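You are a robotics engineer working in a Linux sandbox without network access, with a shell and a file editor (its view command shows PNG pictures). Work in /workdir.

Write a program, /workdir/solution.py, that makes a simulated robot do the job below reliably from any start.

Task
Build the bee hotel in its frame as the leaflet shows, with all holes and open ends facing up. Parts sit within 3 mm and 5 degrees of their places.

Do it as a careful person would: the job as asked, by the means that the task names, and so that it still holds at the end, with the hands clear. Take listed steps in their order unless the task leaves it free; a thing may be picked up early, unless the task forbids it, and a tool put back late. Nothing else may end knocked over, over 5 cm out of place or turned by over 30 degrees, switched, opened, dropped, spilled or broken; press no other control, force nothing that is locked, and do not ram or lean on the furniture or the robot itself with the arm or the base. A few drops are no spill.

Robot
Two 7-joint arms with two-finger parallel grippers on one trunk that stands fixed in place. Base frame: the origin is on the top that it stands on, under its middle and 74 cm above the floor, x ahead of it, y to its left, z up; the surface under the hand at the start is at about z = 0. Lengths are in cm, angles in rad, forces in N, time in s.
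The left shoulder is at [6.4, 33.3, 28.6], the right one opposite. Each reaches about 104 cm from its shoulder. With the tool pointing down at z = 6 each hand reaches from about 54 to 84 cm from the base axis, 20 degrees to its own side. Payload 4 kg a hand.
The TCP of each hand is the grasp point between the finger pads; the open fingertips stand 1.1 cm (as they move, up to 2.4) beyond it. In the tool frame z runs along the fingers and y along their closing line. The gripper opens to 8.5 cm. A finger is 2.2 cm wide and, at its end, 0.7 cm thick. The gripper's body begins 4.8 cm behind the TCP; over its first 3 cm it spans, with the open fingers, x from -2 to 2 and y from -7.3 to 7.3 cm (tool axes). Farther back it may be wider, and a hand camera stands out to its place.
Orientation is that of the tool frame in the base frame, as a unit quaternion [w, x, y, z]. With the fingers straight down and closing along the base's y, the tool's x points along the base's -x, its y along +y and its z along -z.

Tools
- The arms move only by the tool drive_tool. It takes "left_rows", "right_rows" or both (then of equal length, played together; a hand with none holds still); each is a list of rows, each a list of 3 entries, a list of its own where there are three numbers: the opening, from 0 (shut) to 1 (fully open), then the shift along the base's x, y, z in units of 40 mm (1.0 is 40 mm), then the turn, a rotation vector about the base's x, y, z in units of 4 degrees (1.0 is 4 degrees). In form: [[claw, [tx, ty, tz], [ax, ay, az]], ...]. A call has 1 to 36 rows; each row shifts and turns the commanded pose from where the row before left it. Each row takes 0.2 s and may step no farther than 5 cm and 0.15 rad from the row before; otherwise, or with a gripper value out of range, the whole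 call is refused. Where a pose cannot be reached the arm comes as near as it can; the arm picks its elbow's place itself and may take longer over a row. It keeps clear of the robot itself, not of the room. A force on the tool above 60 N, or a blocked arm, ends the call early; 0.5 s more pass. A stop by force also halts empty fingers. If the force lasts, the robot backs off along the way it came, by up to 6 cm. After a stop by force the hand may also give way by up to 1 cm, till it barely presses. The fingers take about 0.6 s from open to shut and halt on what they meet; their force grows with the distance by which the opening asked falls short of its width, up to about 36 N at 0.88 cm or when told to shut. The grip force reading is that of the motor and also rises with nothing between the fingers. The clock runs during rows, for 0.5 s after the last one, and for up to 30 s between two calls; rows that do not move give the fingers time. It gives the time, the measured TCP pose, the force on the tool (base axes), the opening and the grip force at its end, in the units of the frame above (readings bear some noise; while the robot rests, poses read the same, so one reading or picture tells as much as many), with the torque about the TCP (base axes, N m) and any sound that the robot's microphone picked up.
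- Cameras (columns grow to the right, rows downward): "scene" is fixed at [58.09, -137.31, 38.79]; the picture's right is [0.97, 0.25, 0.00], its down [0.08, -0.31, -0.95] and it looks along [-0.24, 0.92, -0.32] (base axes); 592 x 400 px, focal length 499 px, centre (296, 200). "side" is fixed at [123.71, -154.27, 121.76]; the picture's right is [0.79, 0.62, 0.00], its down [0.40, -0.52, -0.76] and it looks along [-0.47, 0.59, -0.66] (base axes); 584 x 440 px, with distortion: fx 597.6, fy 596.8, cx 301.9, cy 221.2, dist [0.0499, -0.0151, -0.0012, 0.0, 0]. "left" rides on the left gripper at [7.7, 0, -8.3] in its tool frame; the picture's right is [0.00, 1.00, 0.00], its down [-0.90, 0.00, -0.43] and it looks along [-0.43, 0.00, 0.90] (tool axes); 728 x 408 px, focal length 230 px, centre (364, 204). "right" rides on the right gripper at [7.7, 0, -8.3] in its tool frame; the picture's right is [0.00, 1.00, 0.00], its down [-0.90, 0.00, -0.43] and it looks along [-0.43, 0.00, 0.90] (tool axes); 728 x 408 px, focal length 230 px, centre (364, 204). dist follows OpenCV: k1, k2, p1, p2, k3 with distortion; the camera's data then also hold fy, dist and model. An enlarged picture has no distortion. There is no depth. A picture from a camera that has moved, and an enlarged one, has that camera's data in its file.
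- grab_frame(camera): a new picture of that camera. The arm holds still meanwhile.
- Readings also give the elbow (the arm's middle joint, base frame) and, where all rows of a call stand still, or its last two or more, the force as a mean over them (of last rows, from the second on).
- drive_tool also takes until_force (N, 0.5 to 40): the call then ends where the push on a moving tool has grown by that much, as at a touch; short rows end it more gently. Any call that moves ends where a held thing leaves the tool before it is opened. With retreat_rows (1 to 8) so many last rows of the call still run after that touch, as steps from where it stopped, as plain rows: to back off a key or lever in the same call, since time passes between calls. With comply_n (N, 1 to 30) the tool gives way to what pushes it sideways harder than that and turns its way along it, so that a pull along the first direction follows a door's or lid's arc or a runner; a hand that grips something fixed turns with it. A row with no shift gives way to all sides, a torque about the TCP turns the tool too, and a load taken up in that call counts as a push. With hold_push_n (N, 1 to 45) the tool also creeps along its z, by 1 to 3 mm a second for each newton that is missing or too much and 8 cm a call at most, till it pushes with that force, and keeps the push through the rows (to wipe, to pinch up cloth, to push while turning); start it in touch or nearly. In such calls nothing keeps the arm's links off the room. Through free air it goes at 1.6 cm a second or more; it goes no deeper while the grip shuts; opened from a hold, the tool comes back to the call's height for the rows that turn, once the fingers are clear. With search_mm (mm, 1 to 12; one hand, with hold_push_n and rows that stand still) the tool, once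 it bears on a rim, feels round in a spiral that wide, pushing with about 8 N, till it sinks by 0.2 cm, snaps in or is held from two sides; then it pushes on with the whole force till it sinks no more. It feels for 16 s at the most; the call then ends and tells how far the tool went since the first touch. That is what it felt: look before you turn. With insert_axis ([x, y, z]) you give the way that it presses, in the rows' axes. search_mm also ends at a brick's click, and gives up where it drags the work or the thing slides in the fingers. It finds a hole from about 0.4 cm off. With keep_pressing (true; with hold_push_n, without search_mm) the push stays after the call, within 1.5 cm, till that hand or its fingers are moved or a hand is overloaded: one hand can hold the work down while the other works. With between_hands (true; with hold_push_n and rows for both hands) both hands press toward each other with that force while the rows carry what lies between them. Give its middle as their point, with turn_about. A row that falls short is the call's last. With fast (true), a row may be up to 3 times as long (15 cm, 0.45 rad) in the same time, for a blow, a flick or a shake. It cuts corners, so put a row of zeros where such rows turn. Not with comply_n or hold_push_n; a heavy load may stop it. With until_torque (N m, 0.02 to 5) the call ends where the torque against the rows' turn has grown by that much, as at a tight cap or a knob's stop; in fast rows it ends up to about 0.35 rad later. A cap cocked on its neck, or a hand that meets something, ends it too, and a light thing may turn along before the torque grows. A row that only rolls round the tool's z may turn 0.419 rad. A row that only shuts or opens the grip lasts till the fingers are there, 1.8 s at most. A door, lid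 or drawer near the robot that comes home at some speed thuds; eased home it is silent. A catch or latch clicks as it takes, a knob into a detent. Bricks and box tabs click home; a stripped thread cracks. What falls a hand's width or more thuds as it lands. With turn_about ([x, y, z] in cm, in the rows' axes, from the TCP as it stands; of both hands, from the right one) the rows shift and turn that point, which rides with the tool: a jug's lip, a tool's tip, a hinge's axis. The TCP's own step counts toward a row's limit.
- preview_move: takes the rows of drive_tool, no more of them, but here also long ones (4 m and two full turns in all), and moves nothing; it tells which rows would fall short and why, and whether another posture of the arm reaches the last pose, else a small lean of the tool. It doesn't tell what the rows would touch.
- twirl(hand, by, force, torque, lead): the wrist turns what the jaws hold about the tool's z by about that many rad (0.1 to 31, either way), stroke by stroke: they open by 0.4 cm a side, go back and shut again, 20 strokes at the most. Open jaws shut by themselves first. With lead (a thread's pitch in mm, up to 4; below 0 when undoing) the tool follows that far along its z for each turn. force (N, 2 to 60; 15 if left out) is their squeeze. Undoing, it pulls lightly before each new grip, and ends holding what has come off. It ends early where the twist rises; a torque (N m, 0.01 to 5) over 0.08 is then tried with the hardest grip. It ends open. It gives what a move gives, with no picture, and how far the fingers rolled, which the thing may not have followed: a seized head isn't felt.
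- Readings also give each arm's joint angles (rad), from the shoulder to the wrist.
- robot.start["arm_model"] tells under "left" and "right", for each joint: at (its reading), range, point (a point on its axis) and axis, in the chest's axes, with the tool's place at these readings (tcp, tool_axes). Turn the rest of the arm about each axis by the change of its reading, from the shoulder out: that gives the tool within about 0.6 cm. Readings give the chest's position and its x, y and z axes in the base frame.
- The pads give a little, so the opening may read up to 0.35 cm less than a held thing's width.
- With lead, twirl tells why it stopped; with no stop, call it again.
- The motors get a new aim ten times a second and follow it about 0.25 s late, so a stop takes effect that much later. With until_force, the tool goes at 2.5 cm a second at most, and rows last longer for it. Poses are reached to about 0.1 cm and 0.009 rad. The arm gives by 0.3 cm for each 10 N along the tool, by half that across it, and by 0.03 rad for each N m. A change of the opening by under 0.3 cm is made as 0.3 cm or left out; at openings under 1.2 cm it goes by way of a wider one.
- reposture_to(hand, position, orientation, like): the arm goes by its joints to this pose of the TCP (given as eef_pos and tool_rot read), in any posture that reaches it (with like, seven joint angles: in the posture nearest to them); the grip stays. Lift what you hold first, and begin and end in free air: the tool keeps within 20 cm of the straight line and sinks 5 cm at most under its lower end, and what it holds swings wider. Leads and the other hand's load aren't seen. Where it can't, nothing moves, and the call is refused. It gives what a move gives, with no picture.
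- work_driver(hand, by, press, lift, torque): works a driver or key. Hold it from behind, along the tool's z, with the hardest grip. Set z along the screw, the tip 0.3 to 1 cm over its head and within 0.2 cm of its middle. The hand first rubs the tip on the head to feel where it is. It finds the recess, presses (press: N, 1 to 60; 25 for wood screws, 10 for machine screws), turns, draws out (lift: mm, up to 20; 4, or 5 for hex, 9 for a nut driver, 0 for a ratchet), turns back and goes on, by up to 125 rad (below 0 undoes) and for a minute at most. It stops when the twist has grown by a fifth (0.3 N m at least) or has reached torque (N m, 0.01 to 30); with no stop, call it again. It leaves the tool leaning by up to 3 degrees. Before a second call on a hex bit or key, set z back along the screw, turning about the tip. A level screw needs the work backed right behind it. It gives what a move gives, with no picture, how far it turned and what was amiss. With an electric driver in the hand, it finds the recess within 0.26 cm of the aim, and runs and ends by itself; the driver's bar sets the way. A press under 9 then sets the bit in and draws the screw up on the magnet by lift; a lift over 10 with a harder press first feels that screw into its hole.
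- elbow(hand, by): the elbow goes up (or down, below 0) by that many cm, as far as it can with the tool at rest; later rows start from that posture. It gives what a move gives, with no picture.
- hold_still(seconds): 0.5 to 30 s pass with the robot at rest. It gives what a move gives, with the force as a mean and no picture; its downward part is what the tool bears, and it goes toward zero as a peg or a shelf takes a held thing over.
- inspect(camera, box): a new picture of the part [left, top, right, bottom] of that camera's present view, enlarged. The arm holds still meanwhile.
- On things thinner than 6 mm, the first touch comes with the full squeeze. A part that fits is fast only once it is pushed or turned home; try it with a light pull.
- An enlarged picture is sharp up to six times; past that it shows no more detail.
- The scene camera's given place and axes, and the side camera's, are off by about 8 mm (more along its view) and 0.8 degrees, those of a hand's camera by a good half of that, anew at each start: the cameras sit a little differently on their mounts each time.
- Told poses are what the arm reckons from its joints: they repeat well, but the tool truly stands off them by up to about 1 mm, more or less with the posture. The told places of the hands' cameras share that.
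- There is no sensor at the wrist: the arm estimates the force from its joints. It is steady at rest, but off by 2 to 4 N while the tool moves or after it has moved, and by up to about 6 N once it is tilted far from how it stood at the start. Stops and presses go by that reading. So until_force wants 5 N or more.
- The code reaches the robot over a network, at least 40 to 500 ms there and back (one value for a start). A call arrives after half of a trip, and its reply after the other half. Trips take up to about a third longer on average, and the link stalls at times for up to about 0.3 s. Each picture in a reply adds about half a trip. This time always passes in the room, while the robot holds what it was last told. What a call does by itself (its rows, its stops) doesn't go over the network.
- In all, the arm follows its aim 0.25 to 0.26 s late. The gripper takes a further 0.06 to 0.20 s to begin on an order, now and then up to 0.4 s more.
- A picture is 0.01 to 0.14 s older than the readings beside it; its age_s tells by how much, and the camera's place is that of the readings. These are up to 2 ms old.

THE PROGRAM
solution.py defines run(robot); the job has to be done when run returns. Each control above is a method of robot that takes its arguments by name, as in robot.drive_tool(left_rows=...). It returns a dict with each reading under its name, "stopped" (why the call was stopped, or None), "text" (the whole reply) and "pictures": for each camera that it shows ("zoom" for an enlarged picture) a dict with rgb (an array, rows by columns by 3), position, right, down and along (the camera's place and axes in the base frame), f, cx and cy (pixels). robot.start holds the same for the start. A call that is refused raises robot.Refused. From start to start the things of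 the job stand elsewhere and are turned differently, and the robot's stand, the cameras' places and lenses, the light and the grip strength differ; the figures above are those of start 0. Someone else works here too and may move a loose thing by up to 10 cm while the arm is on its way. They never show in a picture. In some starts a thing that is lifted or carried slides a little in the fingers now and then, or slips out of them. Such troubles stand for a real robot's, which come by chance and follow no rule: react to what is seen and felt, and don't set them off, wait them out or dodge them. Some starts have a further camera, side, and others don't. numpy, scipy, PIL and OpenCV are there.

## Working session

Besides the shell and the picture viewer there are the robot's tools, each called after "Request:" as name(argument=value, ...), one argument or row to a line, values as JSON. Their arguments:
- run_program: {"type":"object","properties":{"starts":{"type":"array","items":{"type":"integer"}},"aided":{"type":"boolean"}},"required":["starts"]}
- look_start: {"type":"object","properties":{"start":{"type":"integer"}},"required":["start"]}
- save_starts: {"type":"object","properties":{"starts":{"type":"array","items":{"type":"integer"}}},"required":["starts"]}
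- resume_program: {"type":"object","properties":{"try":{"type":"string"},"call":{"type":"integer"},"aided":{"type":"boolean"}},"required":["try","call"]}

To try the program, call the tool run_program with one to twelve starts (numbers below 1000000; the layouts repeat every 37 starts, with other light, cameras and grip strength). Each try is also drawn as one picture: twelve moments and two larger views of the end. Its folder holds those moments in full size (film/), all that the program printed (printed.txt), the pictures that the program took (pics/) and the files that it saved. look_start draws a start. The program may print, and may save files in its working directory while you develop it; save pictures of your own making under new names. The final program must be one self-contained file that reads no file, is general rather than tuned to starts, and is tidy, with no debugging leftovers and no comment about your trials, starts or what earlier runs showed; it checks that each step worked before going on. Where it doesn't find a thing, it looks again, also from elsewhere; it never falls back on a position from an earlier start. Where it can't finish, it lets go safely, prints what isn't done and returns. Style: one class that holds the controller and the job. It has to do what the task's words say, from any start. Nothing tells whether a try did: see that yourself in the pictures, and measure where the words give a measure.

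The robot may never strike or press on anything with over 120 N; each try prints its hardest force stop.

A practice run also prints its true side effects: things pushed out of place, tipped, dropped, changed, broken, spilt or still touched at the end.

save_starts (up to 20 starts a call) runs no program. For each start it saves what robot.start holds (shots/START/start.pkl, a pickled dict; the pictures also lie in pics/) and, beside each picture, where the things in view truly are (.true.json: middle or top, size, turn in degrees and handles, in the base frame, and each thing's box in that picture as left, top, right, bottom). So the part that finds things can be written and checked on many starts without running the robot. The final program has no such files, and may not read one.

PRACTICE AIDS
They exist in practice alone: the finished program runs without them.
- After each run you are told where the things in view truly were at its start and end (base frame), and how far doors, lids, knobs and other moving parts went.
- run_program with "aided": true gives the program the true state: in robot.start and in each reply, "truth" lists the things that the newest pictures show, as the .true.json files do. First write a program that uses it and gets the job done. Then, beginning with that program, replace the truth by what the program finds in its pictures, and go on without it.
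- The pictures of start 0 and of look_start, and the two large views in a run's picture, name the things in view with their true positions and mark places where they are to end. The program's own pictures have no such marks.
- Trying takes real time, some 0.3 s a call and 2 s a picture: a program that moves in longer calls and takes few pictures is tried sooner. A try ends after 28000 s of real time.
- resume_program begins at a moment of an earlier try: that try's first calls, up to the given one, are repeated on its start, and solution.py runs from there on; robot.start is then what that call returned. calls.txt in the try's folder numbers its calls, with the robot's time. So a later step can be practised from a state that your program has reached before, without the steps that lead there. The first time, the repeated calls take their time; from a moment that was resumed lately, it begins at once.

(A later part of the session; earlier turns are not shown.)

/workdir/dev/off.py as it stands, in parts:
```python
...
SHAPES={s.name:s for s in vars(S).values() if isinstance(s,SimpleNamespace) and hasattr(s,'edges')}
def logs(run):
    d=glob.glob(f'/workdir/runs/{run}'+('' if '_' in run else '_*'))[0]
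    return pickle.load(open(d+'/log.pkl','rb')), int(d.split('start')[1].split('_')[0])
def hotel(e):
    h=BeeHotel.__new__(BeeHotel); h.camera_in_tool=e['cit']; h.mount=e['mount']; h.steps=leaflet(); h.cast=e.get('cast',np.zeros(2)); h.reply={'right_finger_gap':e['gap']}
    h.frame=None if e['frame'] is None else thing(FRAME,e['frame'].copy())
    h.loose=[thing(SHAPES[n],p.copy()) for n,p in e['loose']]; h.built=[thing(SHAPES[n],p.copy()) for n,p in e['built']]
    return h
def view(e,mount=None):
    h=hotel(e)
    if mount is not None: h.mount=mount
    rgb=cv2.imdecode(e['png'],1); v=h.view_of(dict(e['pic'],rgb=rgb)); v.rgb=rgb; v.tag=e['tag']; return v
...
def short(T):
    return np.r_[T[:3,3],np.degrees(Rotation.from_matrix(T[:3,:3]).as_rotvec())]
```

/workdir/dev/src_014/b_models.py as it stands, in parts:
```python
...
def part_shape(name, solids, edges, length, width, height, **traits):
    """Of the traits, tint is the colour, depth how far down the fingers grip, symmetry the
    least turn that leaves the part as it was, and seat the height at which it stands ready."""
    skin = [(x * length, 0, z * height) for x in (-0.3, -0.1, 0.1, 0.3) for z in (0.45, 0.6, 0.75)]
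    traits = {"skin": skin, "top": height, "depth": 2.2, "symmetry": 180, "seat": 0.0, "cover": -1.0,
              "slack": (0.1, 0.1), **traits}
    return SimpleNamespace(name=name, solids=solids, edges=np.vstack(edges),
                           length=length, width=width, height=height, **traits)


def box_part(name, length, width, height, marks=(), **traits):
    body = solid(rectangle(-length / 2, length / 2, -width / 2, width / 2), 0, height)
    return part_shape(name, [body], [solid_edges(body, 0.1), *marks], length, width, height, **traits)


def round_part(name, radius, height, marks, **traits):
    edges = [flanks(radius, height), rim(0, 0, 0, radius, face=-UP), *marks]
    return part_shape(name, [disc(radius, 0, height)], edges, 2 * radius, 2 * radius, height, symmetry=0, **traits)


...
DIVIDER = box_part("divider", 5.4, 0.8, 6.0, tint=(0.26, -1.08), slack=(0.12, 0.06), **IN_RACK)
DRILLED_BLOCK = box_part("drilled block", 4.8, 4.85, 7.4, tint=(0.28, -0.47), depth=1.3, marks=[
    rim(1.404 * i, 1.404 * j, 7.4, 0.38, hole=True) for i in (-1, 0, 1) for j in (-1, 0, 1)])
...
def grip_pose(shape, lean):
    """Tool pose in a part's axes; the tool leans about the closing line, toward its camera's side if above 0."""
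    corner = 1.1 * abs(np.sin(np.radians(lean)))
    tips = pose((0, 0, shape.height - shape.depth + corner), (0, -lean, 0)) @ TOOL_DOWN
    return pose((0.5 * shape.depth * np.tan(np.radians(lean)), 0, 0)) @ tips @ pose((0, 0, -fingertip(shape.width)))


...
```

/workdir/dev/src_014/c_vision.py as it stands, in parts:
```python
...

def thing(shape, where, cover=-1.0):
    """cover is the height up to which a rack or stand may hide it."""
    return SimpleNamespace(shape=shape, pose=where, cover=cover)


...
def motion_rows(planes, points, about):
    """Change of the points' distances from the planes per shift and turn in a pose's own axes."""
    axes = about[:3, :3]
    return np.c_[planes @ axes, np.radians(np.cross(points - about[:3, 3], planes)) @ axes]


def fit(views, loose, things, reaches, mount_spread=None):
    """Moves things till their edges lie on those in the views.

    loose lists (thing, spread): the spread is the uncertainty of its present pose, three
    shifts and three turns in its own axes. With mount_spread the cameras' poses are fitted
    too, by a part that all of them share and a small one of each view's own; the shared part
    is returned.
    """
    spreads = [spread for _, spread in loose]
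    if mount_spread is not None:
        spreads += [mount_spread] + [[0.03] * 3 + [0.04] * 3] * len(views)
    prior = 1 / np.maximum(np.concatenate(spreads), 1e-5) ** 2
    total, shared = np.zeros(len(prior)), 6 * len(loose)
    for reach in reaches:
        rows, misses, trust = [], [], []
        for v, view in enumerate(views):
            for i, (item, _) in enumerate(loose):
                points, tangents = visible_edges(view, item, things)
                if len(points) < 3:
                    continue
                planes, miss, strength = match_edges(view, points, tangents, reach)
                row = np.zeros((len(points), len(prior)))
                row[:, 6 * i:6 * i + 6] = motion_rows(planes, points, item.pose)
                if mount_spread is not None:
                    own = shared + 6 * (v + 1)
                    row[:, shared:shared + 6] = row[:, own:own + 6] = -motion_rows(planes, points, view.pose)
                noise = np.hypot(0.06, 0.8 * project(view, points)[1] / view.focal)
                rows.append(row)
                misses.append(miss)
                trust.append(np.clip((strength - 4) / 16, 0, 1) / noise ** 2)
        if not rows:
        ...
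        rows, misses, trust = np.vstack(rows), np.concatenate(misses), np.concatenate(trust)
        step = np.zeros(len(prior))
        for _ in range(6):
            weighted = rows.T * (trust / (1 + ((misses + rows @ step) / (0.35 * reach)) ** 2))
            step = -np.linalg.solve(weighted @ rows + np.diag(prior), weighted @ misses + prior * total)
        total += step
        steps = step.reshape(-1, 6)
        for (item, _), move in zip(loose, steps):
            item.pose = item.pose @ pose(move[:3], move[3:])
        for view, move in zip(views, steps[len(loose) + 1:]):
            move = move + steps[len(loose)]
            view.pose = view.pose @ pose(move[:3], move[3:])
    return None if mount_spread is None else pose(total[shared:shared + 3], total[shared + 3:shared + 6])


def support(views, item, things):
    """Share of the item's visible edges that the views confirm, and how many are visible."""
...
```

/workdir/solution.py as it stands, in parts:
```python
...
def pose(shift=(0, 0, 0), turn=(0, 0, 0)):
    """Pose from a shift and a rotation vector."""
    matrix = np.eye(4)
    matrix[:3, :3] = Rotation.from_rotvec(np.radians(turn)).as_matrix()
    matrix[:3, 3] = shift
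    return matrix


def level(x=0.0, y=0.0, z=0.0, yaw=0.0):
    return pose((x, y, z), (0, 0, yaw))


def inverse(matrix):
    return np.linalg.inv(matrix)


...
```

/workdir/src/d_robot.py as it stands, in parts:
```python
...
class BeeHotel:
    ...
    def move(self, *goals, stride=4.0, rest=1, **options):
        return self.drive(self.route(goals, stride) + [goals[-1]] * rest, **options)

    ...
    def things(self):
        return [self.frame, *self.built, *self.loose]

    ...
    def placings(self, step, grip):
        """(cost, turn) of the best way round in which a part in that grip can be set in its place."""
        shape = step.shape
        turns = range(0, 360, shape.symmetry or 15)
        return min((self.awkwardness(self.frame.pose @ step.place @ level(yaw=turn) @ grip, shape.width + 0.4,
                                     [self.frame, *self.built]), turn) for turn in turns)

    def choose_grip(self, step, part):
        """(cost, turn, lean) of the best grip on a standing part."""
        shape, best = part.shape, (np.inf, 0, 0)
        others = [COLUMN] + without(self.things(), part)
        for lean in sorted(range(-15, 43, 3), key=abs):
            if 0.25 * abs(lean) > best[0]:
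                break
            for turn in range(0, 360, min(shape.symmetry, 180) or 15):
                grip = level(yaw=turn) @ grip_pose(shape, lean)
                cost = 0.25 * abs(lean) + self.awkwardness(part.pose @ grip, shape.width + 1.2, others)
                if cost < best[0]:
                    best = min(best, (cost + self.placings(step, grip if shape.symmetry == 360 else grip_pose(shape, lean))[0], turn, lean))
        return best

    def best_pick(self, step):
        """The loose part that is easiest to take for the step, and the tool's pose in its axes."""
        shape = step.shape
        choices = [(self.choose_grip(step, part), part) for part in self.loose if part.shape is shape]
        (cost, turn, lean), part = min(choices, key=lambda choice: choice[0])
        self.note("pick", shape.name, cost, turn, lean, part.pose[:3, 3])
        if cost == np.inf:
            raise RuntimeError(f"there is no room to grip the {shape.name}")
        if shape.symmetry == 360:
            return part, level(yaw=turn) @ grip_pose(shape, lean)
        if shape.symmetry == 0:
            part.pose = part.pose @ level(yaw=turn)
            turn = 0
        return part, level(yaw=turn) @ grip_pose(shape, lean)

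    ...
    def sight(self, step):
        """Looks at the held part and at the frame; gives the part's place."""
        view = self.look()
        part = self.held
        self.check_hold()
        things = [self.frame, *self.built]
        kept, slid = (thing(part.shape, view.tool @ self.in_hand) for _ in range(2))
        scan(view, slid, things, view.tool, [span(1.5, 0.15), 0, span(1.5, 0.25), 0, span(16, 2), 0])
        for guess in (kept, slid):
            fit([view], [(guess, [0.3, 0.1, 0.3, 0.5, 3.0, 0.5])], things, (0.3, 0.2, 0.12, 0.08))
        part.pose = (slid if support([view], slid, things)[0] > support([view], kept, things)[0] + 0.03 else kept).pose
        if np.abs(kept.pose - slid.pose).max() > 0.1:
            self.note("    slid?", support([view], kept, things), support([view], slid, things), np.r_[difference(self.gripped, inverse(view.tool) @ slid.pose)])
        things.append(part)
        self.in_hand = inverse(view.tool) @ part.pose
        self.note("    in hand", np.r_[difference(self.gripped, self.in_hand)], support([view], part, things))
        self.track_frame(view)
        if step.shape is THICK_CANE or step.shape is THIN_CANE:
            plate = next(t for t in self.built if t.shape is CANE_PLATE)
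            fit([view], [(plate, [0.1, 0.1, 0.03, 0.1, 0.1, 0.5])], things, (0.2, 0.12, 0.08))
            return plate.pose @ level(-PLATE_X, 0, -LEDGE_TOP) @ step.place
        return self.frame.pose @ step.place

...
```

```bash
cd /workdir; ls runs/003_start0/pics | head -30; for f in $(ls runs/003_start0/pics/*zoom*.json | tail -2); do cat $f | tr -d ' \n'; echo; done; cat start0/pics/000_right.json | tr -d ' \n'; sed -n 1,14p runs/003_start0/solution.py
```

```text
000_left.json
000_left.png
000_right.json
000_right.png
000_scene.json
000_scene.png
000_side.json
000_side.png
001_zoom.json
001_zoom.png
002_zoom.json
002_zoom.png
003_zoom.json
003_zoom.png
004_zoom.json
004_zoom.png
005_zoom.json
005_zoom.png
006_zoom.json
006_zoom.png
007_zoom.json
007_zoom.png
008_zoom.json
008_zoom.png
009_zoom.json
009_zoom.png
010_right.json
010_right.png
{"position":[28.9,-55.12,43.26],"right":[0.0005,1.0,-0.0016],"down":[0.902,0.0002,0.4317],"along":[0.4317,-0.0016,-0.902],"f":426.2,"cx":649.6,"cy":304.1,"age_s":0.023}
{"position":[28.9,-55.12,43.27],"right":[0.0005,1.0,-0.0016],"down":[0.902,0.0002,0.4317],"along":[0.4317,-0.0016,-0.902],"f":426.2,"cx":52.9,"cy":341.2,"age_s":0.027}
{"position":[28.89,-55.12,43.27],"right":[0.0005,1.0,-0.0016],"down":[0.902,0.0002,0.4317],"along":[0.4317,-0.0016,-0.902],"f":229.8,"cx":364.0,"cy":204.0,"age_s":0.028}import numpy as np
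def run(robot):
    for box in ([0,80,240,320],[0,90,120,210],[80,85,200,205],[0,190,120,310],[100,160,220,280],[230,160,410,280]):
        r=robot.inspect(camera="scene",box=box)
        print(r["text"])
        print({k:(v if k!='rgb' else v.shape) for k,v in r["pictures"]["zoom"].items()})
    r=robot.inspect(camera="right",box=[300,60,500,260])
    print({k:(v if k!='rgb' else v.shape) for k,v in r["pictures"]["zoom"].items()})
    r=robot.inspect(camera="right",box=[100,40,320,260])
    r=robot.inspect(camera="right",box=[480,20,700,240])
    r=robot.grab_frame(camera="right")
    print(r)
```

```bash
cd /workdir; python3 - <<'E'
s=open('src/d_robot.py').read()
s=s.replace('''            for turn in range(0, 360, min(shape.symmetry, 180) or 15):''','''            for turn in range(0, 360, shape.grip_step):''')
s=s.replace('''self.placings(step, grip if shape.symmetry == 360 else grip_pose(shape, lean))[0]''','''self.placings(step, grip)[0]''')
s=s.replace('''        if shape.symmetry == 360:
            return part, level(yaw=turn) @ grip_pose(shape, lean)
        if shape.symmetry == 0:
            part.pose = part.pose @ level(yaw=turn)
            turn = 0
''','')
open('src/d_robot.py','w').write(s)
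s=open('src/b_models.py').read()
s=s.replace('''"slack": (0.1, 0.1), **traits}''','''"slack": (0.1, 0.1), "grip_step": 180, **traits}''')
s=s.replace('''2 * radius, 2 * radius, height, symmetry=0, **traits)''','''2 * radius, 2 * radius, height,
                      symmetry=0, grip_step=15, **traits)''')
s=s.replace("depth=1.3, marks","depth=1.3, grip_step=90, marks")
s=s.replace('box_part("drilled block", 4.8, 4.85,','box_part("drilled block", 4.81, 4.86,')
open('src/b_models.py','w').write(s)
E
grep -n "symmetry > 0\|symmetry == 0" src/*.py; cat src/[a-dz]_*.py > solution.py; python3 -c "import solution"; cat runs/014_start0/calls.txt | sed -n 1,40p | cut -c1-100
```

```text
src/d_robot.py:14:    return [0.5, 0.5, 0.0, 0.0, 0.0, 0.0 if shape.symmetry == 0 else 4.0]
src/d_robot.py:444:        foot = corners[corners[:, 2] == 0] * (shape.symmetry > 0)
src/d_robot.py:491:        fit([view], [(part, [0.2, 0.2, 0.1, 0.5, 0.5, 1.0 * (shape.symmetry > 0)])], self.things(), (0.3, 0.2, 0.12, 0.08))
1 4.7 s drive_tool
2 5.7 s drive_tool
3 7.9 s drive_tool
4 8.2 s grab_frame
5 10.3 s drive_tool
6 10.6 s grab_frame
7 12.6 s drive_tool
8 12.9 s grab_frame
9 14.9 s drive_tool
10 15.2 s grab_frame
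11 17.4 s drive_tool
12 17.7 s grab_frame
13 19.7 s drive_tool
14 20.0 s grab_frame
15 22.1 s drive_tool
16 22.4 s grab_frame
17 24.4 s drive_tool
18 24.7 s grab_frame
19 30.8 s drive_tool
20 31.1 s grab_frame
21 34.8 s drive_tool
22 35.1 s grab_frame
23 38.9 s drive_tool
24 39.2 s grab_frame
25 42.9 s drive_tool
26 43.2 s grab_frame
27 62.7 s drive_tool
28 63.2 s grab_frame
29 64.6 s drive_tool
30 66.8 s drive_tool
31 68.3 s drive_tool
32 69.9 s drive_tool
33 73.9 s drive_tool
34 74.2 s grab_frame
35 77.3 s drive_tool
36 77.6 s grab_frame
37 79.1 s drive_tool
38 80.3 s drive_tool
39 81.5 s drive_tool
40 84.1 s drive_tool
```

```bash
cd /workdir; python3 - <<'E'
s=open('src/c_vision.py').read()
s=s.replace('''def thing(shape, where, cover=-1.0):
    """cover is the height up to which a rack or stand may hide it."""
    return SimpleNamespace(shape=shape, pose=where, cover=cover)''','''def thing(shape, where, cover=-1.0, pivot=np.eye(4)):
    """cover is the height up to which a rack or stand may hide it; a fit moves it in its pivot's axes."""
    return SimpleNamespace(shape=shape, pose=where, cover=cover, pivot=pivot)''')
s=s.replace("motion_rows(planes, points, item.pose)","motion_rows(planes, points, item.pose @ item.pivot)")
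s=s.replace("item.pose = item.pose @ pose(move[:3], move[3:])","item.pose = item.pose @ item.pivot @ pose(move[:3], move[3:]) @ inverse(item.pivot)")
s=s.replace("three\n    shifts and three turns in its own axes.","three\n    shifts and three turns in its pivot's axes.")
open('src/c_vision.py','w').write(s)
s=open('src/d_robot.py').read()
s=s.replace("thing(part.shape, view.tool @ self.in_hand) for _","thing(part.shape, view.tool @ self.in_hand, pivot=inverse(self.in_hand)) for _")
open('src/d_robot.py','w').write(s)
E
cat src/[a-dz]_*.py > solution.py; cd dev; cat > t5.py <<'E'
from off import *
L,s=logs('014')
h=None
for i in [13,14,18,19,23,33,34,43,48,53,54,73,74,93,98,99]:
    e=L[i]
    if not e['held']: continue
    h=hotel(e); v=view(e); h.look=lambda: v; h.note=lambda *a: print(i,*a); h.reply={'right_finger_gap':e['gap']}
    h.held=thing(SHAPES[e['held'][0]],np.eye(4)); h.gripped=e['held'][1]
    for pert in ([0,0,0,0,0,0],[0.8,0,0.6,0,7,0],[-0.7,0,-0.8,0,-11,0]):
        h.in_hand=pose(pert[:3],pert[3:])@e['held'][1]; h.track_frame=lambda v:None
        t=time.time(); h.note=lambda *a: None
        h.sight(h.steps[0]); print(i,e['held'][0],pert,short(h.in_hand@inverse(e['held'][1])).round(2),'%.2f'%support([v],h.held,h.things()[:1]+h.built)[0],'%.2fs'%(time.time()-t))
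E
python3 t5.py
```

```text
13 grooved shelf [0, 0, 0, 0, 0, 0] [-0.03  0.03 -0.04 -0.01  0.04  0.19] 0.97 0.13s
13 grooved shelf [0.8, 0, 0.6, 0, 7, 0] [-0.02  0.03 -0.05 -0.02 -0.08  0.19] 0.97 0.12s
13 grooved shelf [-0.7, 0, -0.8, 0, -11, 0] [ 0.17  0.03 -0.84  0.07 -9.02  0.1 ] 0.90 0.09s
14 grooved shelf [0, 0, 0, 0, 0, 0] [ 0.   -0.01 -0.   -0.01 -0.03  0.07] 0.96 0.09s
14 grooved shelf [0.8, 0, 0.6, 0, 7, 0] [ 0.   -0.01 -0.01 -0.01 -0.16  0.06] 0.96 0.11s
14 grooved shelf [-0.7, 0, -0.8, 0, -11, 0] [-0.   -0.01  0.   -0.01 -0.15  0.05] 0.95 0.08s
18 plain shelf [0, 0, 0, 0, 0, 0] [-0.03  0.01 -0.13  0.    1.04 -0.28] 0.91 0.09s
18 plain shelf [0.8, 0, 0.6, 0, 7, 0] [ 0.03  0.   -0.39  0.01 -1.68 -0.23] 0.93 0.10s
18 plain shelf [-0.7, 0, -0.8, 0, -11, 0] [ 0.25 -0.01 -0.81  0.01 -7.81 -0.06] 0.90 0.08s
19 plain shelf [0, 0, 0, 0, 0, 0] [-0.01  0.01  0.02 -0.    0.4  -0.14] 0.94 0.09s
19 plain shelf [0.8, 0, 0.6, 0, 7, 0] [ 0.04 -0.   -0.12  0.   -1.68 -0.05] 0.92 0.09s
19 plain shelf [-0.7, 0, -0.8, 0, -11, 0] [ 0.19 -0.01 -0.58 -0.   -7.06  0.08] 0.89 0.08s
23 divider [0, 0, 0, 0, 0, 0] [-0.06  0.    0.01 -0.1   0.75 -0.13] 0.95 0.10s
23 divider [0.8, 0, 0.6, 0, 7, 0] [-0.05  0.   -0.01 -0.1   0.8  -0.13] 0.97 0.09s
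23 divider [-0.7, 0, -0.8, 0, -11, 0] [-0.22  0.01  0.3  -0.06  1.53 -0.1 ] 0.91 0.05s
33 drilled block [0, 0, 0, 0, 0, 0] [-0.05 -0.11 -0.07 -0.24  0.39  0.23] 0.90 0.18s
33 drilled block [0.8, 0, 0.6, 0, 7, 0] [-0.04 -0.11 -0.08 -0.24  0.37  0.22] 0.90 0.16s
33 drilled block [-0.7, 0, -0.8, 0, -11, 0] [-0.04 -0.11 -0.08 -0.24  0.35  0.27] 0.90 0.14s
34 drilled block [0, 0, 0, 0, 0, 0] [-0.    0.   -0.    0.26  0.04  0.06] 0.92 0.14s
34 drilled block [0.8, 0, 0.6, 0, 7, 0] [ 0.    0.   -0.    0.26  0.    0.06] 0.92 0.16s
34 drilled block [-0.7, 0, -0.8, 0, -11, 0] [-0.   -0.    0.    0.26  0.07  0.06] 0.92 0.12s
43 lacewing block [0, 0, 0, 0, 0, 0] [ 0.01 -0.02 -0.08  0.18  0.07 -0.08] 0.98 0.10s
43 lacewing block [0.8, 0, 0.6, 0, 7, 0] [ 0.01 -0.02 -0.08  0.16  0.07 -0.08] 0.99 0.11s
43 lacewing block [-0.7, 0, -0.8, 0, -11, 0] [ 0.02 -0.02 -0.09  0.17  0.05 -0.08] 0.98 0.09s
48 cane plate [0, 0, 0, 0, 0, 0] [-0.02 -0.04 -0.11  0.12  0.08  0.03] 0.92 0.20s
48 cane plate [0.8, 0, 0.6, 0, 7, 0] [-0.01 -0.04 -0.11  0.12  0.03  0.03] 0.92 0.21s
48 cane plate [-0.7, 0, -0.8, 0, -11, 0] [-0.01 -0.04 -0.11  0.12 -0.    0.03] 0.92 0.14s
53 thick cane [0, 0, 0, 0, 0, 0] [-0.07 -0.04 -0.    0.22  0.13 -0.  ] 0.97 0.11s
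53 thick cane [0.8, 0, 0.6, 0, 7, 0] [-0.06 -0.04 -0.    0.22  0.12 -0.01] 0.97 0.09s
53 thick cane [-0.7, 0, -0.8, 0, -11, 0] [-0.04 -0.04 -0.03  0.22  0.02  0.02] 0.97 0.09s
54 thick cane [0, 0, 0, 0, 0, 0] [ 0.03  0.01 -0.03 -0.   -0.2  -0.  ] 0.96 0.09s
54 thick cane [0.8, 0, 0.6, 0, 7, 0] [-0.    0.01  0.   -0.   -0.06  0.  ] 0.97 0.09s
54 thick cane [-0.7, 0, -0.8, 0, -11, 0] [ 0.02  0.01 -0.02 -0.   -0.14 -0.  ] 0.97 0.08s
73 thin cane [0, 0, 0, 0, 0, 0] [-0.03 -0.08 -0.05 -0.2  -0.29  0.  ] 0.98 0.10s
73 thin cane [0.8, 0, 0.6, 0, 7, 0] [-0.02 -0.08 -0.06 -0.19 -0.35 -0.02] 0.98 0.10s
73 thin cane [-0.7, 0, -0.8, 0, -11, 0] [ 0.03 -0.08 -0.12 -0.2  -0.54  0.03] 0.98 0.09s
74 thin cane [0, 0, 0, 0, 0, 0] [-0.02 -0.01  0.02 -0.01 -0.03  0.  ] 0.98 0.19s
74 thin cane [0.8, 0, 0.6, 0, 7, 0] [-0.11 -0.01  0.12  0.05  1.35 -0.  ] 0.93 0.17s
74 thin cane [-0.7, 0, -0.8, 0, -11, 0] [-0.08 -0.01  0.08  0.06  1.26  0.  ] 0.95 0.21s
93 log [0, 0, 0, 0, 0, 0] [ 0.01 -0.02  0.02 -0.02 -0.37  0.  ] 0.89 0.24s
93 log [0.8, 0, 0.6, 0, 7, 0] [-0.26  0.02  0.15  0.12  1.28  0.01] 0.83 0.28s
93 log [-0.7, 0, -0.8, 0, -11, 0] [-0.25  0.02  0.14  0.15  1.25 -0.01] 0.81 0.25s
98 roof board [0, 0, 0, 0, 0, 0] [-0.03 -0.08 -0.05 -0.17 -0.08 -0.04] 0.95 0.23s
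98 roof board [0.8, 0, 0.6, 0, 7, 0] [ 0.05 -0.07 -0.55 -0.1  -1.1  -0.13] 0.96 0.10s
98 roof board [-0.7, 0, -0.8, 0, -11, 0] [-0.06 -0.09  0.18 -0.21  0.3   0.01] 0.94 0.08s
99 roof board [0, 0, 0, 0, 0, 0] [ 0.02 -0.01 -0.08 -0.16  0.33  0.02] 0.96 0.07s
99 roof board [0.8, 0, 0.6, 0, 7, 0] [ 0.01 -0.02  0.01 -0.18  0.37  0.06] 0.96 0.09s
99 roof board [-0.7, 0, -0.8, 0, -11, 0] [ 0.05  0.   -0.28 -0.11  0.18 -0.04] 0.98 0.07s
```

Request:
run_program(
  starts=[1,2,3,4,5,6,7,8,9,10],
)

```text
start 1: the program ran to its end; ended at 642 s after 346 calls; force stops 3, the hardest at 67 N; side effects: wj bees thick cane1 is still touched; picture: runs/015_start1/film.png
truly, at the start (base frame, cm): grooved shelf board middle [41.5, -79.0, 3.6], turned 90.0 degrees; plain shelf board middle [36.5, -79.0, 3.6], turned 90.0 degrees; divider board middle [46.5, -83.7, 3.6], turned 90.0 degrees; drilled block middle [22.4, -41.8, 3.7], turned -54.0 degrees; roof board middle [31.5, -79.0, 5.0], turned 90.0 degrees; divider board middle [46.5, -74.3, 3.6], turned 90.0 degrees; drilled block middle [42.9, -17.5, 3.7], turned -143.0 degrees; roof board middle [26.5, -79.0, 5.0], turned 90.0 degrees; lacewing block middle [18.8, -24.5, 3.7], turned -101.0 degrees; cane plate middle [56.0, -72.7, 1.7], turned 91.0 degrees; thick bamboo cane middle [13.9, -42.9, 4.5], turned -22.0 degrees; thin bamboo cane middle [29.0, -29.5, 4.5], turned 90.0 degrees; thin bamboo cane middle [35.0, -23.7, 4.5], turned 90.0 degrees; thick bamboo cane middle [60.6, -15.6, 4.5], turned 109.0 degrees; thick bamboo cane middle [52.9, -19.4, 4.5], turned -109.0 degrees; thin bamboo cane middle [29.0, -17.9, 4.5], turned 90.0 degrees
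truly, at the end (base frame, cm): grooved shelf board middle [46.2, -49.0, 4.2], turned 90.0 degrees; plain shelf board middle [40.1, -52.0, 5.3], turned 83.0 degrees; divider board middle [49.2, -51.9, 4.2], turned -179.0 degrees; drilled block middle [49.1, -43.0, 4.9], turned 0.0 degrees; roof board middle [31.5, -79.0, 5.0], turned 90.0 degrees; divider board middle [49.1, -46.1, 4.2], turned -179.0 degrees; drilled block middle [49.3, -54.8, 4.9], turned 91.0 degrees; roof board middle [26.5, -79.0, 5.0], turned 90.0 degrees; lacewing block middle [49.2, -49.0, 4.9], turned 91.0 degrees; cane plate middle [40.4, -48.5, 6.2], turned 90.0 degrees; thick bamboo cane middle [42.4, -54.2, 11.9], turned -2.0 degrees; thin bamboo cane middle [29.0, -29.5, 4.5], turned 90.0 degrees; thin bamboo cane middle [35.0, -23.7, 4.5], turned 90.0 degrees; thick bamboo cane middle [42.2, -46.2, 8.1], turned -170.0 degrees; thick bamboo cane middle [39.1, -52.9, 8.7], turned 148.0 degrees; thin bamboo cane middle [29.0, -17.9, 4.5], turned 90.0 degrees
19 [ 53.1   -48.951  -0.   ] 0.07110716063848357
  return _methods._mean(a, axis=axis, dtype=dtype,
  ret = ret.dtype.type(ret / rcount)
step 11 no entry

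start 2: the program ran to its end; ended at 657 s after 396 calls; force stops 0; side effects: wj bees thin cane1 is still touched; picture: runs/015_start2/film.png
truly, at the start (base frame, cm): grooved shelf board middle [31.5, -79.0, 3.6], turned 90.0 degrees; plain shelf board middle [26.5, -79.0, 3.6], turned 90.0 degrees; divider board middle [36.5, -83.7, 3.6], turned 90.0 degrees; drilled block middle [15.4, -2.6, 3.7], turned -135.0 degrees; roof board middle [21.5, -79.0, 5.0], turned 90.0 degrees; divider board middle [36.5, -74.3, 3.6], turned 90.0 degrees; drilled block middle [35.6, -30.2, 3.7], turned -88.0 degrees; roof board middle [16.5, -79.0, 5.0], turned 90.0 degrees; lacewing block middle [35.7, -22.4, 3.7], turned -126.0 degrees; cane plate middle [45.5, -74.4, 1.7], turned -94.0 degrees; thick bamboo cane middle [15.0, -11.9, 4.5], turned 11.0 degrees; thin bamboo cane middle [19.0, -29.5, 4.5], turned 90.0 degrees; thin bamboo cane middle [25.0, -23.7, 4.5], turned 90.0 degrees; thick bamboo cane middle [31.7, -8.3, 4.5], turned -127.0 degrees; thick bamboo cane middle [46.8, -26.4, 4.5], turned 171.0 degrees; thin bamboo cane middle [19.0, -17.9, 4.5], turned 90.0 degrees
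truly, at the end (base frame, cm): grooved shelf board middle [36.3, -48.9, 4.2], turned 90.0 degrees; plain shelf board middle [27.8, -48.9, 4.2], turned 90.0 degrees; divider board middle [39.3, -51.8, 4.2], turned 180.0 degrees; drilled block middle [39.3, -54.7, 4.9], turned 90.0 degrees; roof board middle [21.5, -79.0, 5.0], turned 90.0 degrees; divider board middle [39.2, -46.0, 4.2], turned 180.0 degrees; drilled block middle [39.4, -43.0, 4.9], turned 90.0 degrees; roof board middle [16.5, -79.0, 5.0], turned 90.0 degrees; lacewing block middle [39.4, -48.8, 4.9], turned 90.0 degrees; cane plate middle [32.1, -49.0, 7.3], turned -89.0 degrees; thick bamboo cane middle [30.1, -42.6, 5.7], turned -94.0 degrees; thin bamboo cane middle [33.8, -43.2, 11.9], turned -14.0 degrees; thin bamboo cane middle [33.9, -51.8, 5.7], turned -29.0 degrees; thick bamboo cane middle [30.1, -51.8, 5.7], turned 99.0 degrees; thick bamboo cane middle [33.8, -46.1, 5.7], turned -115.0 degrees; thin bamboo cane middle [30.3, -55.3, 5.7], turned -44.0 degrees
19 [ 43.052 -48.988   0.   ] 0.05095683016517962
step 15 no entry

start 3: the program ran to its end; ended at 361 s after 245 calls; force stops 0; side effects: wj bees divider2 on the floor; wj bees hatch is still touched; picture: runs/015_start3/film.png
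truly, at the start (base frame, cm): grooved shelf board middle [41.5, -79.0, 3.6], turned 90.0 degrees; plain shelf board middle [36.5, -79.0, 3.6], turned 90.0 degrees; divider board middle [46.5, -83.7, 3.6], turned 90.0 degrees; drilled block middle [15.4, -36.4, 3.7], turned -127.0 degrees; roof board middle [31.5, -79.0, 5.0], turned 90.0 degrees; divider board middle [46.5, -74.3, 3.6], turned 90.0 degrees; drilled block middle [23.1, -16.5, 3.7], turned 95.0 degrees; roof board middle [26.5, -79.0, 5.0], turned 90.0 degrees; lacewing block middle [44.1, -0.9, 3.7], turned 153.0 degrees; cane plate middle [55.7, -84.7, 1.7], turned -97.0 degrees; thick bamboo cane middle [20.0, -59.3, 4.5], turned -57.0 degrees; thin bamboo cane middle [29.0, -29.5, 4.5], turned 90.0 degrees; thin bamboo cane middle [35.0, -23.7, 4.5], turned 90.0 degrees; thick bamboo cane middle [42.4, -19.1, 4.5], turned 113.0 degrees; thick bamboo cane middle [48.9, -31.2, 4.5], turned 149.0 degrees; thin bamboo cane middle [29.0, -17.9, 4.5], turned 90.0 degrees
truly, at the end (base frame, cm): grooved shelf board middle [47.5, -55.0, 6.0], turned 90.0 degrees; plain shelf board middle [37.8, -49.1, 4.2], turned 90.0 degrees; divider board middle [44.8, -19.4, 0.4], turned -40.0 degrees; drilled block middle [51.6, -24.0, 3.3], turned -25.0 degrees; roof board middle [31.5, -79.0, 5.0], turned 90.0 degrees; divider board middle [76.7, -66.9, -73.6], turned 95.0 degrees; drilled block middle [48.6, -45.1, 5.3], turned 90.0 degrees; roof board middle [26.5, -79.0, 5.0], turned 90.0 degrees; lacewing block middle [49.5, -49.1, 11.2], turned 90.0 degrees; cane plate middle [55.7, -84.7, 1.7], turned -97.0 degrees; thick bamboo cane middle [20.0, -59.3, 4.5], turned -57.0 degrees; thin bamboo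 cane middle [29.0, -29.5, 4.5], turned 90.0 degrees; thin bamboo cane middle [35.0, -23.7, 4.5], turned 90.0 degrees; thick bamboo cane middle [41.4, -12.1, 1.2], turned -163.0 degrees; thick bamboo cane middle [47.8, -21.8, 1.2], turned 140.0 degrees; thin bamboo cane middle [29.0, -17.9, 4.5], turned 90.0 degrees
19 [ 53.094 -49.019   0.   ] -0.02089361203935887
the grooved shelf slipped out of the fingers [ 41.5 -79.   10.4] 65.2 stopped in row 4 (right hand): the held thing left the tool; the commanded pose is now the measured one
  return _methods._mean(a, axis=axis, dtype=dtype,
  ret = ret.dtype.type(ret / rcount)
step 6 no entry

start 4: the program ran to its end; ended at 402 s after 286 calls; force stops 0; side effects: none; picture: runs/015_start4/film.png
truly, at the start (base frame, cm): grooved shelf board middle [41.5, -79.0, 3.6], turned 90.0 degrees; plain shelf board middle [36.5, -79.0, 3.6], turned 90.0 degrees; divider board middle [46.5, -83.7, 3.6], turned 90.0 degrees; drilled block middle [42.8, -23.6, 3.7], turned -2.0 degrees; roof board middle [31.5, -79.0, 5.0], turned 90.0 degrees; divider board middle [46.5, -74.3, 3.6], turned 90.0 degrees; drilled block middle [41.4, -15.5, 3.7], turned -138.0 degrees; roof board middle [26.5, -79.0, 5.0], turned 90.0 degrees; lacewing block middle [20.2, -12.5, 3.7], turned 171.0 degrees; cane plate middle [56.6, -74.2, 1.7], turned 91.0 degrees; thick bamboo cane middle [52.7, -21.8, 4.5], turned 62.0 degrees; thin bamboo cane middle [29.0, -29.5, 4.5], turned 90.0 degrees; thin bamboo cane middle [35.0, -23.7, 4.5], turned 90.0 degrees; thick bamboo cane middle [13.8, -33.1, 4.5], turned -112.0 degrees; thick bamboo cane middle [54.6, -33.4, 4.5], turned 99.0 degrees; thin bamboo cane middle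 [29.0, -17.9, 4.5], turned 90.0 degrees
truly, at the end (base frame, cm): grooved shelf board middle [40.1, -44.9, 6.5], turned 10.0 degrees; plain shelf board middle [37.7, -48.7, 4.2], turned 90.0 degrees; divider board middle [48.9, -43.3, 2.6], turned 91.0 degrees; drilled block middle [49.3, -44.6, 7.5], turned -81.0 degrees; roof board middle [31.5, -79.0, 5.0], turned 90.0 degrees; divider board middle [41.7, -37.7, 2.6], turned 90.0 degrees; drilled block middle [49.4, -50.8, 4.9], turned -90.0 degrees; roof board middle [26.5, -79.0, 5.0], turned 90.0 degrees; lacewing block middle [36.2, -27.9, 4.9], turned 45.0 degrees; cane plate middle [44.3, -48.8, 8.2], turned 93.0 degrees; thick bamboo cane middle [52.7, -21.8, 4.5], turned 62.0 degrees; thin bamboo cane middle [29.0, -29.5, 4.5], turned 90.0 degrees; thin bamboo cane middle [35.0, -23.8, 4.5], turned 55.0 degrees; thick bamboo cane middle [13.8, -33.1, 4.5], turned -112.0 degrees; thick bamboo cane middle [54.6, -33.4, 4.5], turned 99.0 degrees; thin bamboo cane middle [29.0, -17.9, 4.5], turned 90.0 degrees
19 [ 53.062 -48.987  -0.   ] 0.0554784914874515
the cane plate slipped out of the fingers [ 41.8 -48.8  15.5] 331.4 stopped in row 15 (right hand): the held thing left the tool; the commanded pose is now the measured one
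step 7 no cane plate was found

start 5: the program ran to its end; ended at 753 s after 425 calls; force stops 0; side effects: wj bees thin cane1 is still touched; picture: runs/015_start5/film.png
truly, at the start (base frame, cm): grooved shelf board middle [41.5, -79.0, 3.6], turned 90.0 degrees; plain shelf board middle [36.5, -79.0, 3.6], turned 90.0 degrees; divider board middle [46.5, -83.7, 3.6], turned 90.0 degrees; drilled block middle [45.9, -23.7, 3.7], turned -127.0 degrees; roof board middle [31.5, -79.0, 5.0], turned 90.0 degrees; divider board middle [46.5, -74.3, 3.6], turned 90.0 degrees; drilled block middle [24.0, -3.4, 3.7], turned -126.0 degrees; roof board middle [26.5, -79.0, 5.0], turned 90.0 degrees; lacewing block middle [41.4, -14.4, 3.7], turned -46.0 degrees; cane plate middle [57.4, -79.2, 1.7], turned -92.0 degrees; thick bamboo cane middle [57.4, -38.7, 4.5], turned -79.0 degrees; thin bamboo cane middle [29.0, -29.5, 4.5], turned 90.0 degrees; thin bamboo cane middle [35.0, -23.7, 4.5], turned 90.0 degrees; thick bamboo cane middle [38.6, -3.2, 4.5], turned 143.0 degrees; thick bamboo cane middle [23.6, -38.2, 4.5], turned 82.0 degrees; thin bamboo cane middle [29.0, -17.9, 4.5], turned 90.0 degrees
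truly, at the end (base frame, cm): grooved shelf board middle [46.2, -49.2, 4.2], turned 90.0 degrees; plain shelf board middle [35.3, -49.5, 3.7], turned 58.0 degrees; divider board middle [49.2, -52.0, 4.2], turned -179.0 degrees; drilled block middle [49.2, -54.9, 4.9], turned 91.0 degrees; roof board middle [31.5, -79.0, 5.0], turned 90.0 degrees; divider board middle [49.2, -46.2, 4.2], turned -179.0 degrees; drilled block middle [49.2, -43.2, 4.9], turned 90.0 degrees; roof board middle [26.5, -79.0, 5.0], turned 90.0 degrees; lacewing block middle [49.2, -49.1, 4.9], turned -90.0 degrees; cane plate middle [40.5, -49.2, 7.3], turned -88.0 degrees; thick bamboo cane middle [42.3, -46.3, 5.7], turned -167.0 degrees; thin bamboo cane middle [43.8, -42.8, 11.5], turned 34.0 degrees; thin bamboo cane middle [40.7, -44.3, 9.9], turned -69.0 degrees; thick bamboo cane middle [38.8, -52.1, 5.7], turned 12.0 degrees; thick bamboo cane middle [42.6, -55.5, 5.8], turned 81.0 degrees; thin bamboo cane middle [42.5, -52.0, 5.7], turned -32.0 degrees
19 [ 53.022 -48.998  -0.   ] 0.0013556347194689016
step 15 no entry

start 6: the program ran to its end; ended at 446 s after 261 calls; force stops 0; side effects: wj bees hatch on the floor; wj bees plate is still touched; picture: runs/015_start6/film.png
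truly, at the start (base frame, cm): grooved shelf board middle [36.5, -84.0, 3.6], turned 90.0 degrees; plain shelf board middle [31.5, -84.0, 3.6], turned 90.0 degrees; divider board middle [41.5, -88.7, 3.6], turned 90.0 degrees; drilled block middle [17.6, -33.2, 3.7], turned 79.0 degrees; roof board middle [26.5, -84.0, 5.0], turned 90.0 degrees; divider board middle [41.5, -79.3, 3.6], turned 90.0 degrees; drilled block middle [34.6, -6.6, 3.7], turned -67.0 degrees; roof board middle [21.5, -84.0, 5.0], turned 90.0 degrees; lacewing block middle [11.6, -21.1, 3.7], turned -120.0 degrees; cane plate middle [51.5, -77.6, 1.7], turned 99.0 degrees; thick bamboo cane middle [15.4, -42.4, 4.5], turned -160.0 degrees; thin bamboo cane middle [24.0, -34.5, 4.5], turned 90.0 degrees; thin bamboo cane middle [30.0, -28.7, 4.5], turned 90.0 degrees; thick bamboo cane middle [34.0, -34.0, 4.5], turned -135.0 degrees; thick bamboo cane middle [40.0, -25.8, 4.5], turned -64.0 degrees; thin bamboo cane middle [24.0, -22.9, 4.5], turned 90.0 degrees
truly, at the end (base frame, cm): grooved shelf board middle [39.8, -54.3, 4.7], turned 117.0 degrees; plain shelf board middle [31.0, -53.0, 6.3], turned 93.0 degrees; divider board middle [43.7, -59.6, 3.8], turned 180.0 degrees; drilled block middle [44.2, -48.2, 4.9], turned 90.0 degrees; roof board middle [26.5, -84.0, 5.0], turned 90.0 degrees; divider board middle [43.2, -56.2, 5.7], turned -160.0 degrees; drilled block middle [42.6, -69.2, 2.4], turned 85.0 degrees; roof board middle [21.5, -84.0, 5.0], turned 90.0 degrees; lacewing block middle [82.2, -74.6, -71.6], turned -86.0 degrees; cane plate middle [36.2, -53.9, 8.3], turned 88.0 degrees; thick bamboo cane middle [15.4, -42.4, 4.5], turned -160.0 degrees; thin bamboo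 cane middle [24.0, -34.5, 4.5], turned 90.0 degrees; thin bamboo cane middle [30.0, -28.7, 4.5], turned 90.0 degrees; thick bamboo cane middle [34.0, -34.0, 4.5], turned -135.0 degrees; thick bamboo cane middle [40.0, -25.8, 4.5], turned -64.0 degrees; thin bamboo cane middle [24.0, -22.9, 4.5], turned 90.0 degrees
19 [ 48.038 -54.006  -0.   ] -0.028959335485227902
  return _methods._mean(a, axis=axis, dtype=dtype,
  ret = ret.dtype.type(ret / rcount)
step 7 no entry

start 7: the program ran to its end; ended at 1011 s after 537 calls; force stops 0; side effects: none; picture: runs/015_start7/film.png
truly, at the start (base frame, cm): grooved shelf board middle [41.5, -79.0, 3.6], turned 90.0 degrees; plain shelf board middle [36.5, -79.0, 3.6], turned 90.0 degrees; divider board middle [46.5, -83.7, 3.6], turned 90.0 degrees; drilled block middle [58.1, -39.4, 3.7], turned 52.0 degrees; roof board middle [31.5, -79.0, 5.0], turned 90.0 degrees; divider board middle [46.5, -74.3, 3.6], turned 90.0 degrees; drilled block middle [19.5, -24.1, 3.7], turned -31.0 degrees; roof board middle [26.5, -79.0, 5.0], turned 90.0 degrees; lacewing block middle [41.2, -20.6, 3.7], turned -102.0 degrees; cane plate middle [55.6, -82.6, 1.7], turned 96.0 degrees; thick bamboo cane middle [35.0, -7.9, 4.5], turned -16.0 degrees; thin bamboo cane middle [29.0, -29.5, 4.5], turned 90.0 degrees; thin bamboo cane middle [35.0, -23.7, 4.5], turned 90.0 degrees; thick bamboo cane middle [43.9, -9.2, 4.5], turned 57.0 degrees; thick bamboo cane middle [12.5, -28.6, 4.5], turned -166.0 degrees; thin bamboo cane middle [29.0, -17.9, 4.5], turned 90.0 degrees
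truly, at the end (base frame, cm): grooved shelf board middle [46.3, -49.1, 4.2], turned 90.0 degrees; plain shelf board middle [37.7, -49.0, 4.2], turned 90.0 degrees; divider board middle [49.4, -46.2, 4.2], turned -180.0 degrees; drilled block middle [49.3, -43.4, 4.9], turned 90.0 degrees; roof board middle [33.0, -42.7, 5.6], turned -125.0 degrees; divider board middle [49.3, -52.1, 4.2], turned -180.0 degrees; drilled block middle [49.4, -55.0, 4.9], turned -90.0 degrees; roof board middle [32.9, -55.5, 5.6], turned 125.0 degrees; lacewing block middle [49.3, -49.1, 4.9], turned 90.0 degrees; cane plate middle [42.0, -49.0, 7.3], turned 89.0 degrees; thick bamboo cane middle [46.0, 0.4, 1.2], turned -119.0 degrees; thin bamboo cane middle [40.1, -55.4, 5.7], turned 15.0 degrees; thin bamboo cane middle [44.0, -42.8, 5.7], turned 80.0 degrees; thick bamboo cane middle [40.1, -51.9, 5.7], turned -57.0 degrees; thick bamboo cane middle [40.2, -42.8, 5.7], turned 123.0 degrees; thin bamboo cane middle [40.2, -46.3, 5.7], turned 147.0 degrees
19 [ 53.081 -49.013  -0.   ] 0.047163307339634676
the divider slipped out of the fingers [ 46.5 -83.7  10.4] 146.0 stopped in row 4 (right hand): the held thing left the tool; the commanded pose is now the measured one
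the drilled block slipped out of the fingers [ 58.1 -39.4  11.8] 237.4 stopped in row 4 (right hand): the held thing left the tool; the commanded pose is now the measured one
  return _methods._mean(a, axis=axis, dtype=dtype,
  ret = ret.dtype.type(ret / rcount)
the drilled block slipped out of the fingers [ 49.4 -43.2  19.8] 330.5 None
the thick cane slipped out of the fingers [35.  -7.9 19.9] 565.9 stopped in row 3 (right hand): the held thing left the tool; the commanded pose is now the measured one
step 11 no thick cane was found
the thin cane slipped out of the fingers [ 40.2 -38.   20.6] 712.6 stopped in row 14 (right hand): the held thing left the tool; the commanded pose is now the measured one

start 8: the program ran to its end; ended at 457 s after 315 calls; force stops 1, the hardest at 66 N; side effects: wj bees hatch on the floor; wj bees plate is still touched; picture: runs/015_start8/film.png
truly, at the start (base frame, cm): grooved shelf board middle [41.5, -79.0, 3.6], turned 90.0 degrees; plain shelf board middle [36.5, -79.0, 3.6], turned 90.0 degrees; divider board middle [46.5, -83.7, 3.6], turned 90.0 degrees; drilled block middle [57.6, -37.9, 3.7], turned -77.0 degrees; roof board middle [31.5, -79.0, 5.0], turned 90.0 degrees; divider board middle [46.5, -74.3, 3.6], turned 90.0 degrees; drilled block middle [42.7, -2.7, 3.7], turned 152.0 degrees; roof board middle [26.5, -79.0, 5.0], turned 90.0 degrees; lacewing block middle [16.9, -21.7, 3.7], turned 96.0 degrees; cane plate middle [54.9, -74.7, 1.7], turned -109.0 degrees; thick bamboo cane middle [38.9, -26.5, 4.5], turned 177.0 degrees; thin bamboo cane middle [29.0, -29.5, 4.5], turned 90.0 degrees; thin bamboo cane middle [35.0, -23.7, 4.5], turned 90.0 degrees; thick bamboo cane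 middle [10.2, -39.9, 4.5], turned 9.0 degrees; thick bamboo cane middle [23.1, -24.7, 4.5], turned 119.0 degrees; thin bamboo cane middle [29.0, -17.9, 4.5], turned 90.0 degrees
truly, at the end (base frame, cm): grooved shelf board middle [42.3, -57.3, 7.7], turned 21.0 degrees; plain shelf board middle [37.6, -49.3, 4.2], turned 90.0 degrees; divider board middle [43.6, -44.5, 1.6], turned -90.0 degrees; drilled block middle [49.1, -49.7, 4.5], turned -69.0 degrees; roof board middle [31.5, -79.0, 5.0], turned 90.0 degrees; divider board middle [48.6, -44.0, 2.1], turned 176.0 degrees; drilled block middle [49.1, -43.2, 6.1], turned 90.0 degrees; roof board middle [26.5, -79.0, 5.0], turned 90.0 degrees; lacewing block middle [203.5, -20.8, -71.6], turned 157.0 degrees; cane plate middle [42.1, -48.3, 9.4], turned -90.0 degrees; thick bamboo cane middle [38.9, -26.5, 4.5], turned 177.0 degrees; thin bamboo cane middle [29.0, -29.5, 4.5], turned 90.0 degrees; thin bamboo cane middle [35.0, -23.7, 4.5], turned 90.0 degrees; thick bamboo cane middle [10.2, -39.9, 4.5], turned 9.0 degrees; thick bamboo cane middle [23.1, -24.7, 4.5], turned 119.0 degrees; thin bamboo cane middle [29.0, -17.9, 4.5], turned 90.0 degrees
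18 [ 53.106 -48.932  -0.   ] 0.07195946343344968
the grooved shelf slipped out of the fingers [ 41.6 -78.9  10.3] 70.9 stopped in row 4 (right hand): the held thing left the tool; the commanded pose is now the measured one
step 7 no entry

start 9: the program ran to its end; ended at 491 s after 272 calls; force stops 50, the hardest at 86 N; side effects: wj bees plate is still touched; picture: runs/015_start9/film.png
truly, at the start (base frame, cm): grooved shelf board middle [31.5, -79.0, 3.6], turned 90.0 degrees; plain shelf board middle [26.5, -79.0, 3.6], turned 90.0 degrees; divider board middle [36.5, -83.7, 3.6], turned 90.0 degrees; drilled block middle [42.4, -13.7, 3.7], turned 28.0 degrees; roof board middle [21.5, -79.0, 5.0], turned 90.0 degrees; divider board middle [36.5, -74.3, 3.6], turned 90.0 degrees; drilled block middle [47.9, -38.2, 3.7], turned 114.0 degrees; roof board middle [16.5, -79.0, 5.0], turned 90.0 degrees; lacewing block middle [35.3, -30.5, 3.7], turned 0.0 degrees; cane plate middle [45.6, -82.5, 1.7], turned 80.0 degrees; thick bamboo cane middle [13.6, -26.5, 4.5], turned -70.0 degrees; thin bamboo cane middle [19.0, -29.5, 4.5], turned 90.0 degrees; thin bamboo cane middle [25.0, -23.7, 4.5], turned 90.0 degrees; thick bamboo cane middle [30.8, -20.1, 4.5], turned -66.0 degrees; thick bamboo cane middle [34.7, -4.9, 4.5], turned 13.0 degrees; thin bamboo cane middle [19.0, -17.9, 4.5], turned 90.0 degrees
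truly, at the end (base frame, cm): grooved shelf board middle [35.2, -48.9, 4.7], turned 61.0 degrees; plain shelf board middle [27.8, -48.8, 4.2], turned 90.0 degrees; divider board middle [38.7, -50.1, 1.6], turned -180.0 degrees; drilled block middle [39.5, -43.1, 7.5], turned 93.0 degrees; roof board middle [21.5, -79.0, 5.0], turned 90.0 degrees; divider board middle [38.9, -43.4, 3.2], turned 90.0 degrees; drilled block middle [39.4, -54.5, 5.5], turned 90.0 degrees; roof board middle [16.5, -79.0, 5.0], turned 90.0 degrees; lacewing block middle [34.7, -42.9, 8.1], turned 0.0 degrees; cane plate middle [30.2, -49.6, 12.3], turned 93.0 degrees; thick bamboo cane middle [13.6, -26.5, 4.5], turned -70.0 degrees; thin bamboo cane middle [19.0, -29.5, 4.5], turned 90.0 degrees; thin bamboo cane middle [25.0, -23.7, 4.5], turned 90.0 degrees; thick bamboo cane middle [30.8, -20.1, 4.5], turned -66.0 degrees; thick bamboo cane middle [34.7, -4.9, 4.5], turned 13.0 degrees; thin bamboo cane middle [19.0, -17.9, 4.5], turned 90.0 degrees
19 [ 43.061 -49.107   0.   ] -0.09609519317582628
step 7 no entry

start 10: the program ran to its end; ended at 890 s after 468 calls; force stops 0; side effects: none; picture: runs/015_start10/film.png
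truly, at the start (base frame, cm): grooved shelf board middle [41.5, -84.0, 3.6], turned 90.0 degrees; plain shelf board middle [36.5, -84.0, 3.6], turned 90.0 degrees; divider board middle [46.5, -88.7, 3.6], turned 90.0 degrees; drilled block middle [15.3, -42.4, 3.7], turned 48.0 degrees; roof board middle [31.5, -84.0, 5.0], turned 90.0 degrees; divider board middle [46.5, -79.3, 3.6], turned 90.0 degrees; drilled block middle [30.7, -11.5, 3.7], turned 19.0 degrees; roof board middle [26.5, -84.0, 5.0], turned 90.0 degrees; lacewing block middle [48.0, -12.1, 3.7], turned 169.0 degrees; cane plate middle [55.6, -78.3, 1.7], turned 97.0 degrees; thick bamboo cane middle [55.8, -34.4, 4.5], turned 96.0 degrees; thin bamboo cane middle [29.0, -34.5, 4.5], turned 90.0 degrees; thin bamboo cane middle [35.0, -28.7, 4.5], turned 90.0 degrees; thick bamboo cane middle [35.1, -38.3, 4.5], turned 20.0 degrees; thick bamboo cane middle [56.4, -47.1, 4.5], turned 11.0 degrees; thin bamboo cane middle [29.0, -22.9, 4.5], turned 90.0 degrees
truly, at the end (base frame, cm): grooved shelf board middle [46.3, -54.0, 4.2], turned 90.0 degrees; plain shelf board middle [37.7, -54.1, 4.2], turned 90.0 degrees; divider board middle [49.3, -56.9, 4.2], turned -180.0 degrees; drilled block middle [49.3, -48.2, 4.9], turned 0.0 degrees; roof board middle [32.9, -47.6, 5.6], turned -125.0 degrees; divider board middle [49.3, -51.0, 4.2], turned -180.0 degrees; drilled block middle [49.4, -59.8, 4.9], turned -90.0 degrees; roof board middle [33.0, -60.4, 5.6], turned 125.0 degrees; lacewing block middle [49.3, -54.0, 4.9], turned 90.0 degrees; cane plate middle [42.1, -54.1, 7.3], turned 90.0 degrees; thick bamboo cane middle [44.0, -51.3, 5.7], turned 6.0 degrees; thin bamboo cane middle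 [44.1, -56.9, 5.7], turned 0.0 degrees; thin bamboo cane middle [44.0, -47.8, 5.7], turned -60.0 degrees; thick bamboo cane middle [44.1, -60.3, 5.7], turned 5.0 degrees; thick bamboo cane middle [40.3, -56.8, 5.7], turned -64.0 degrees; thin bamboo cane middle [40.4, -60.4, 5.7], turned -30.0 degrees
19 [ 53.058 -54.052  -0.   ] -0.039497094963358494
  return _methods._mean(a, axis=axis, dtype=dtype,
  ret = ret.dtype.type(ret / rcount)
```

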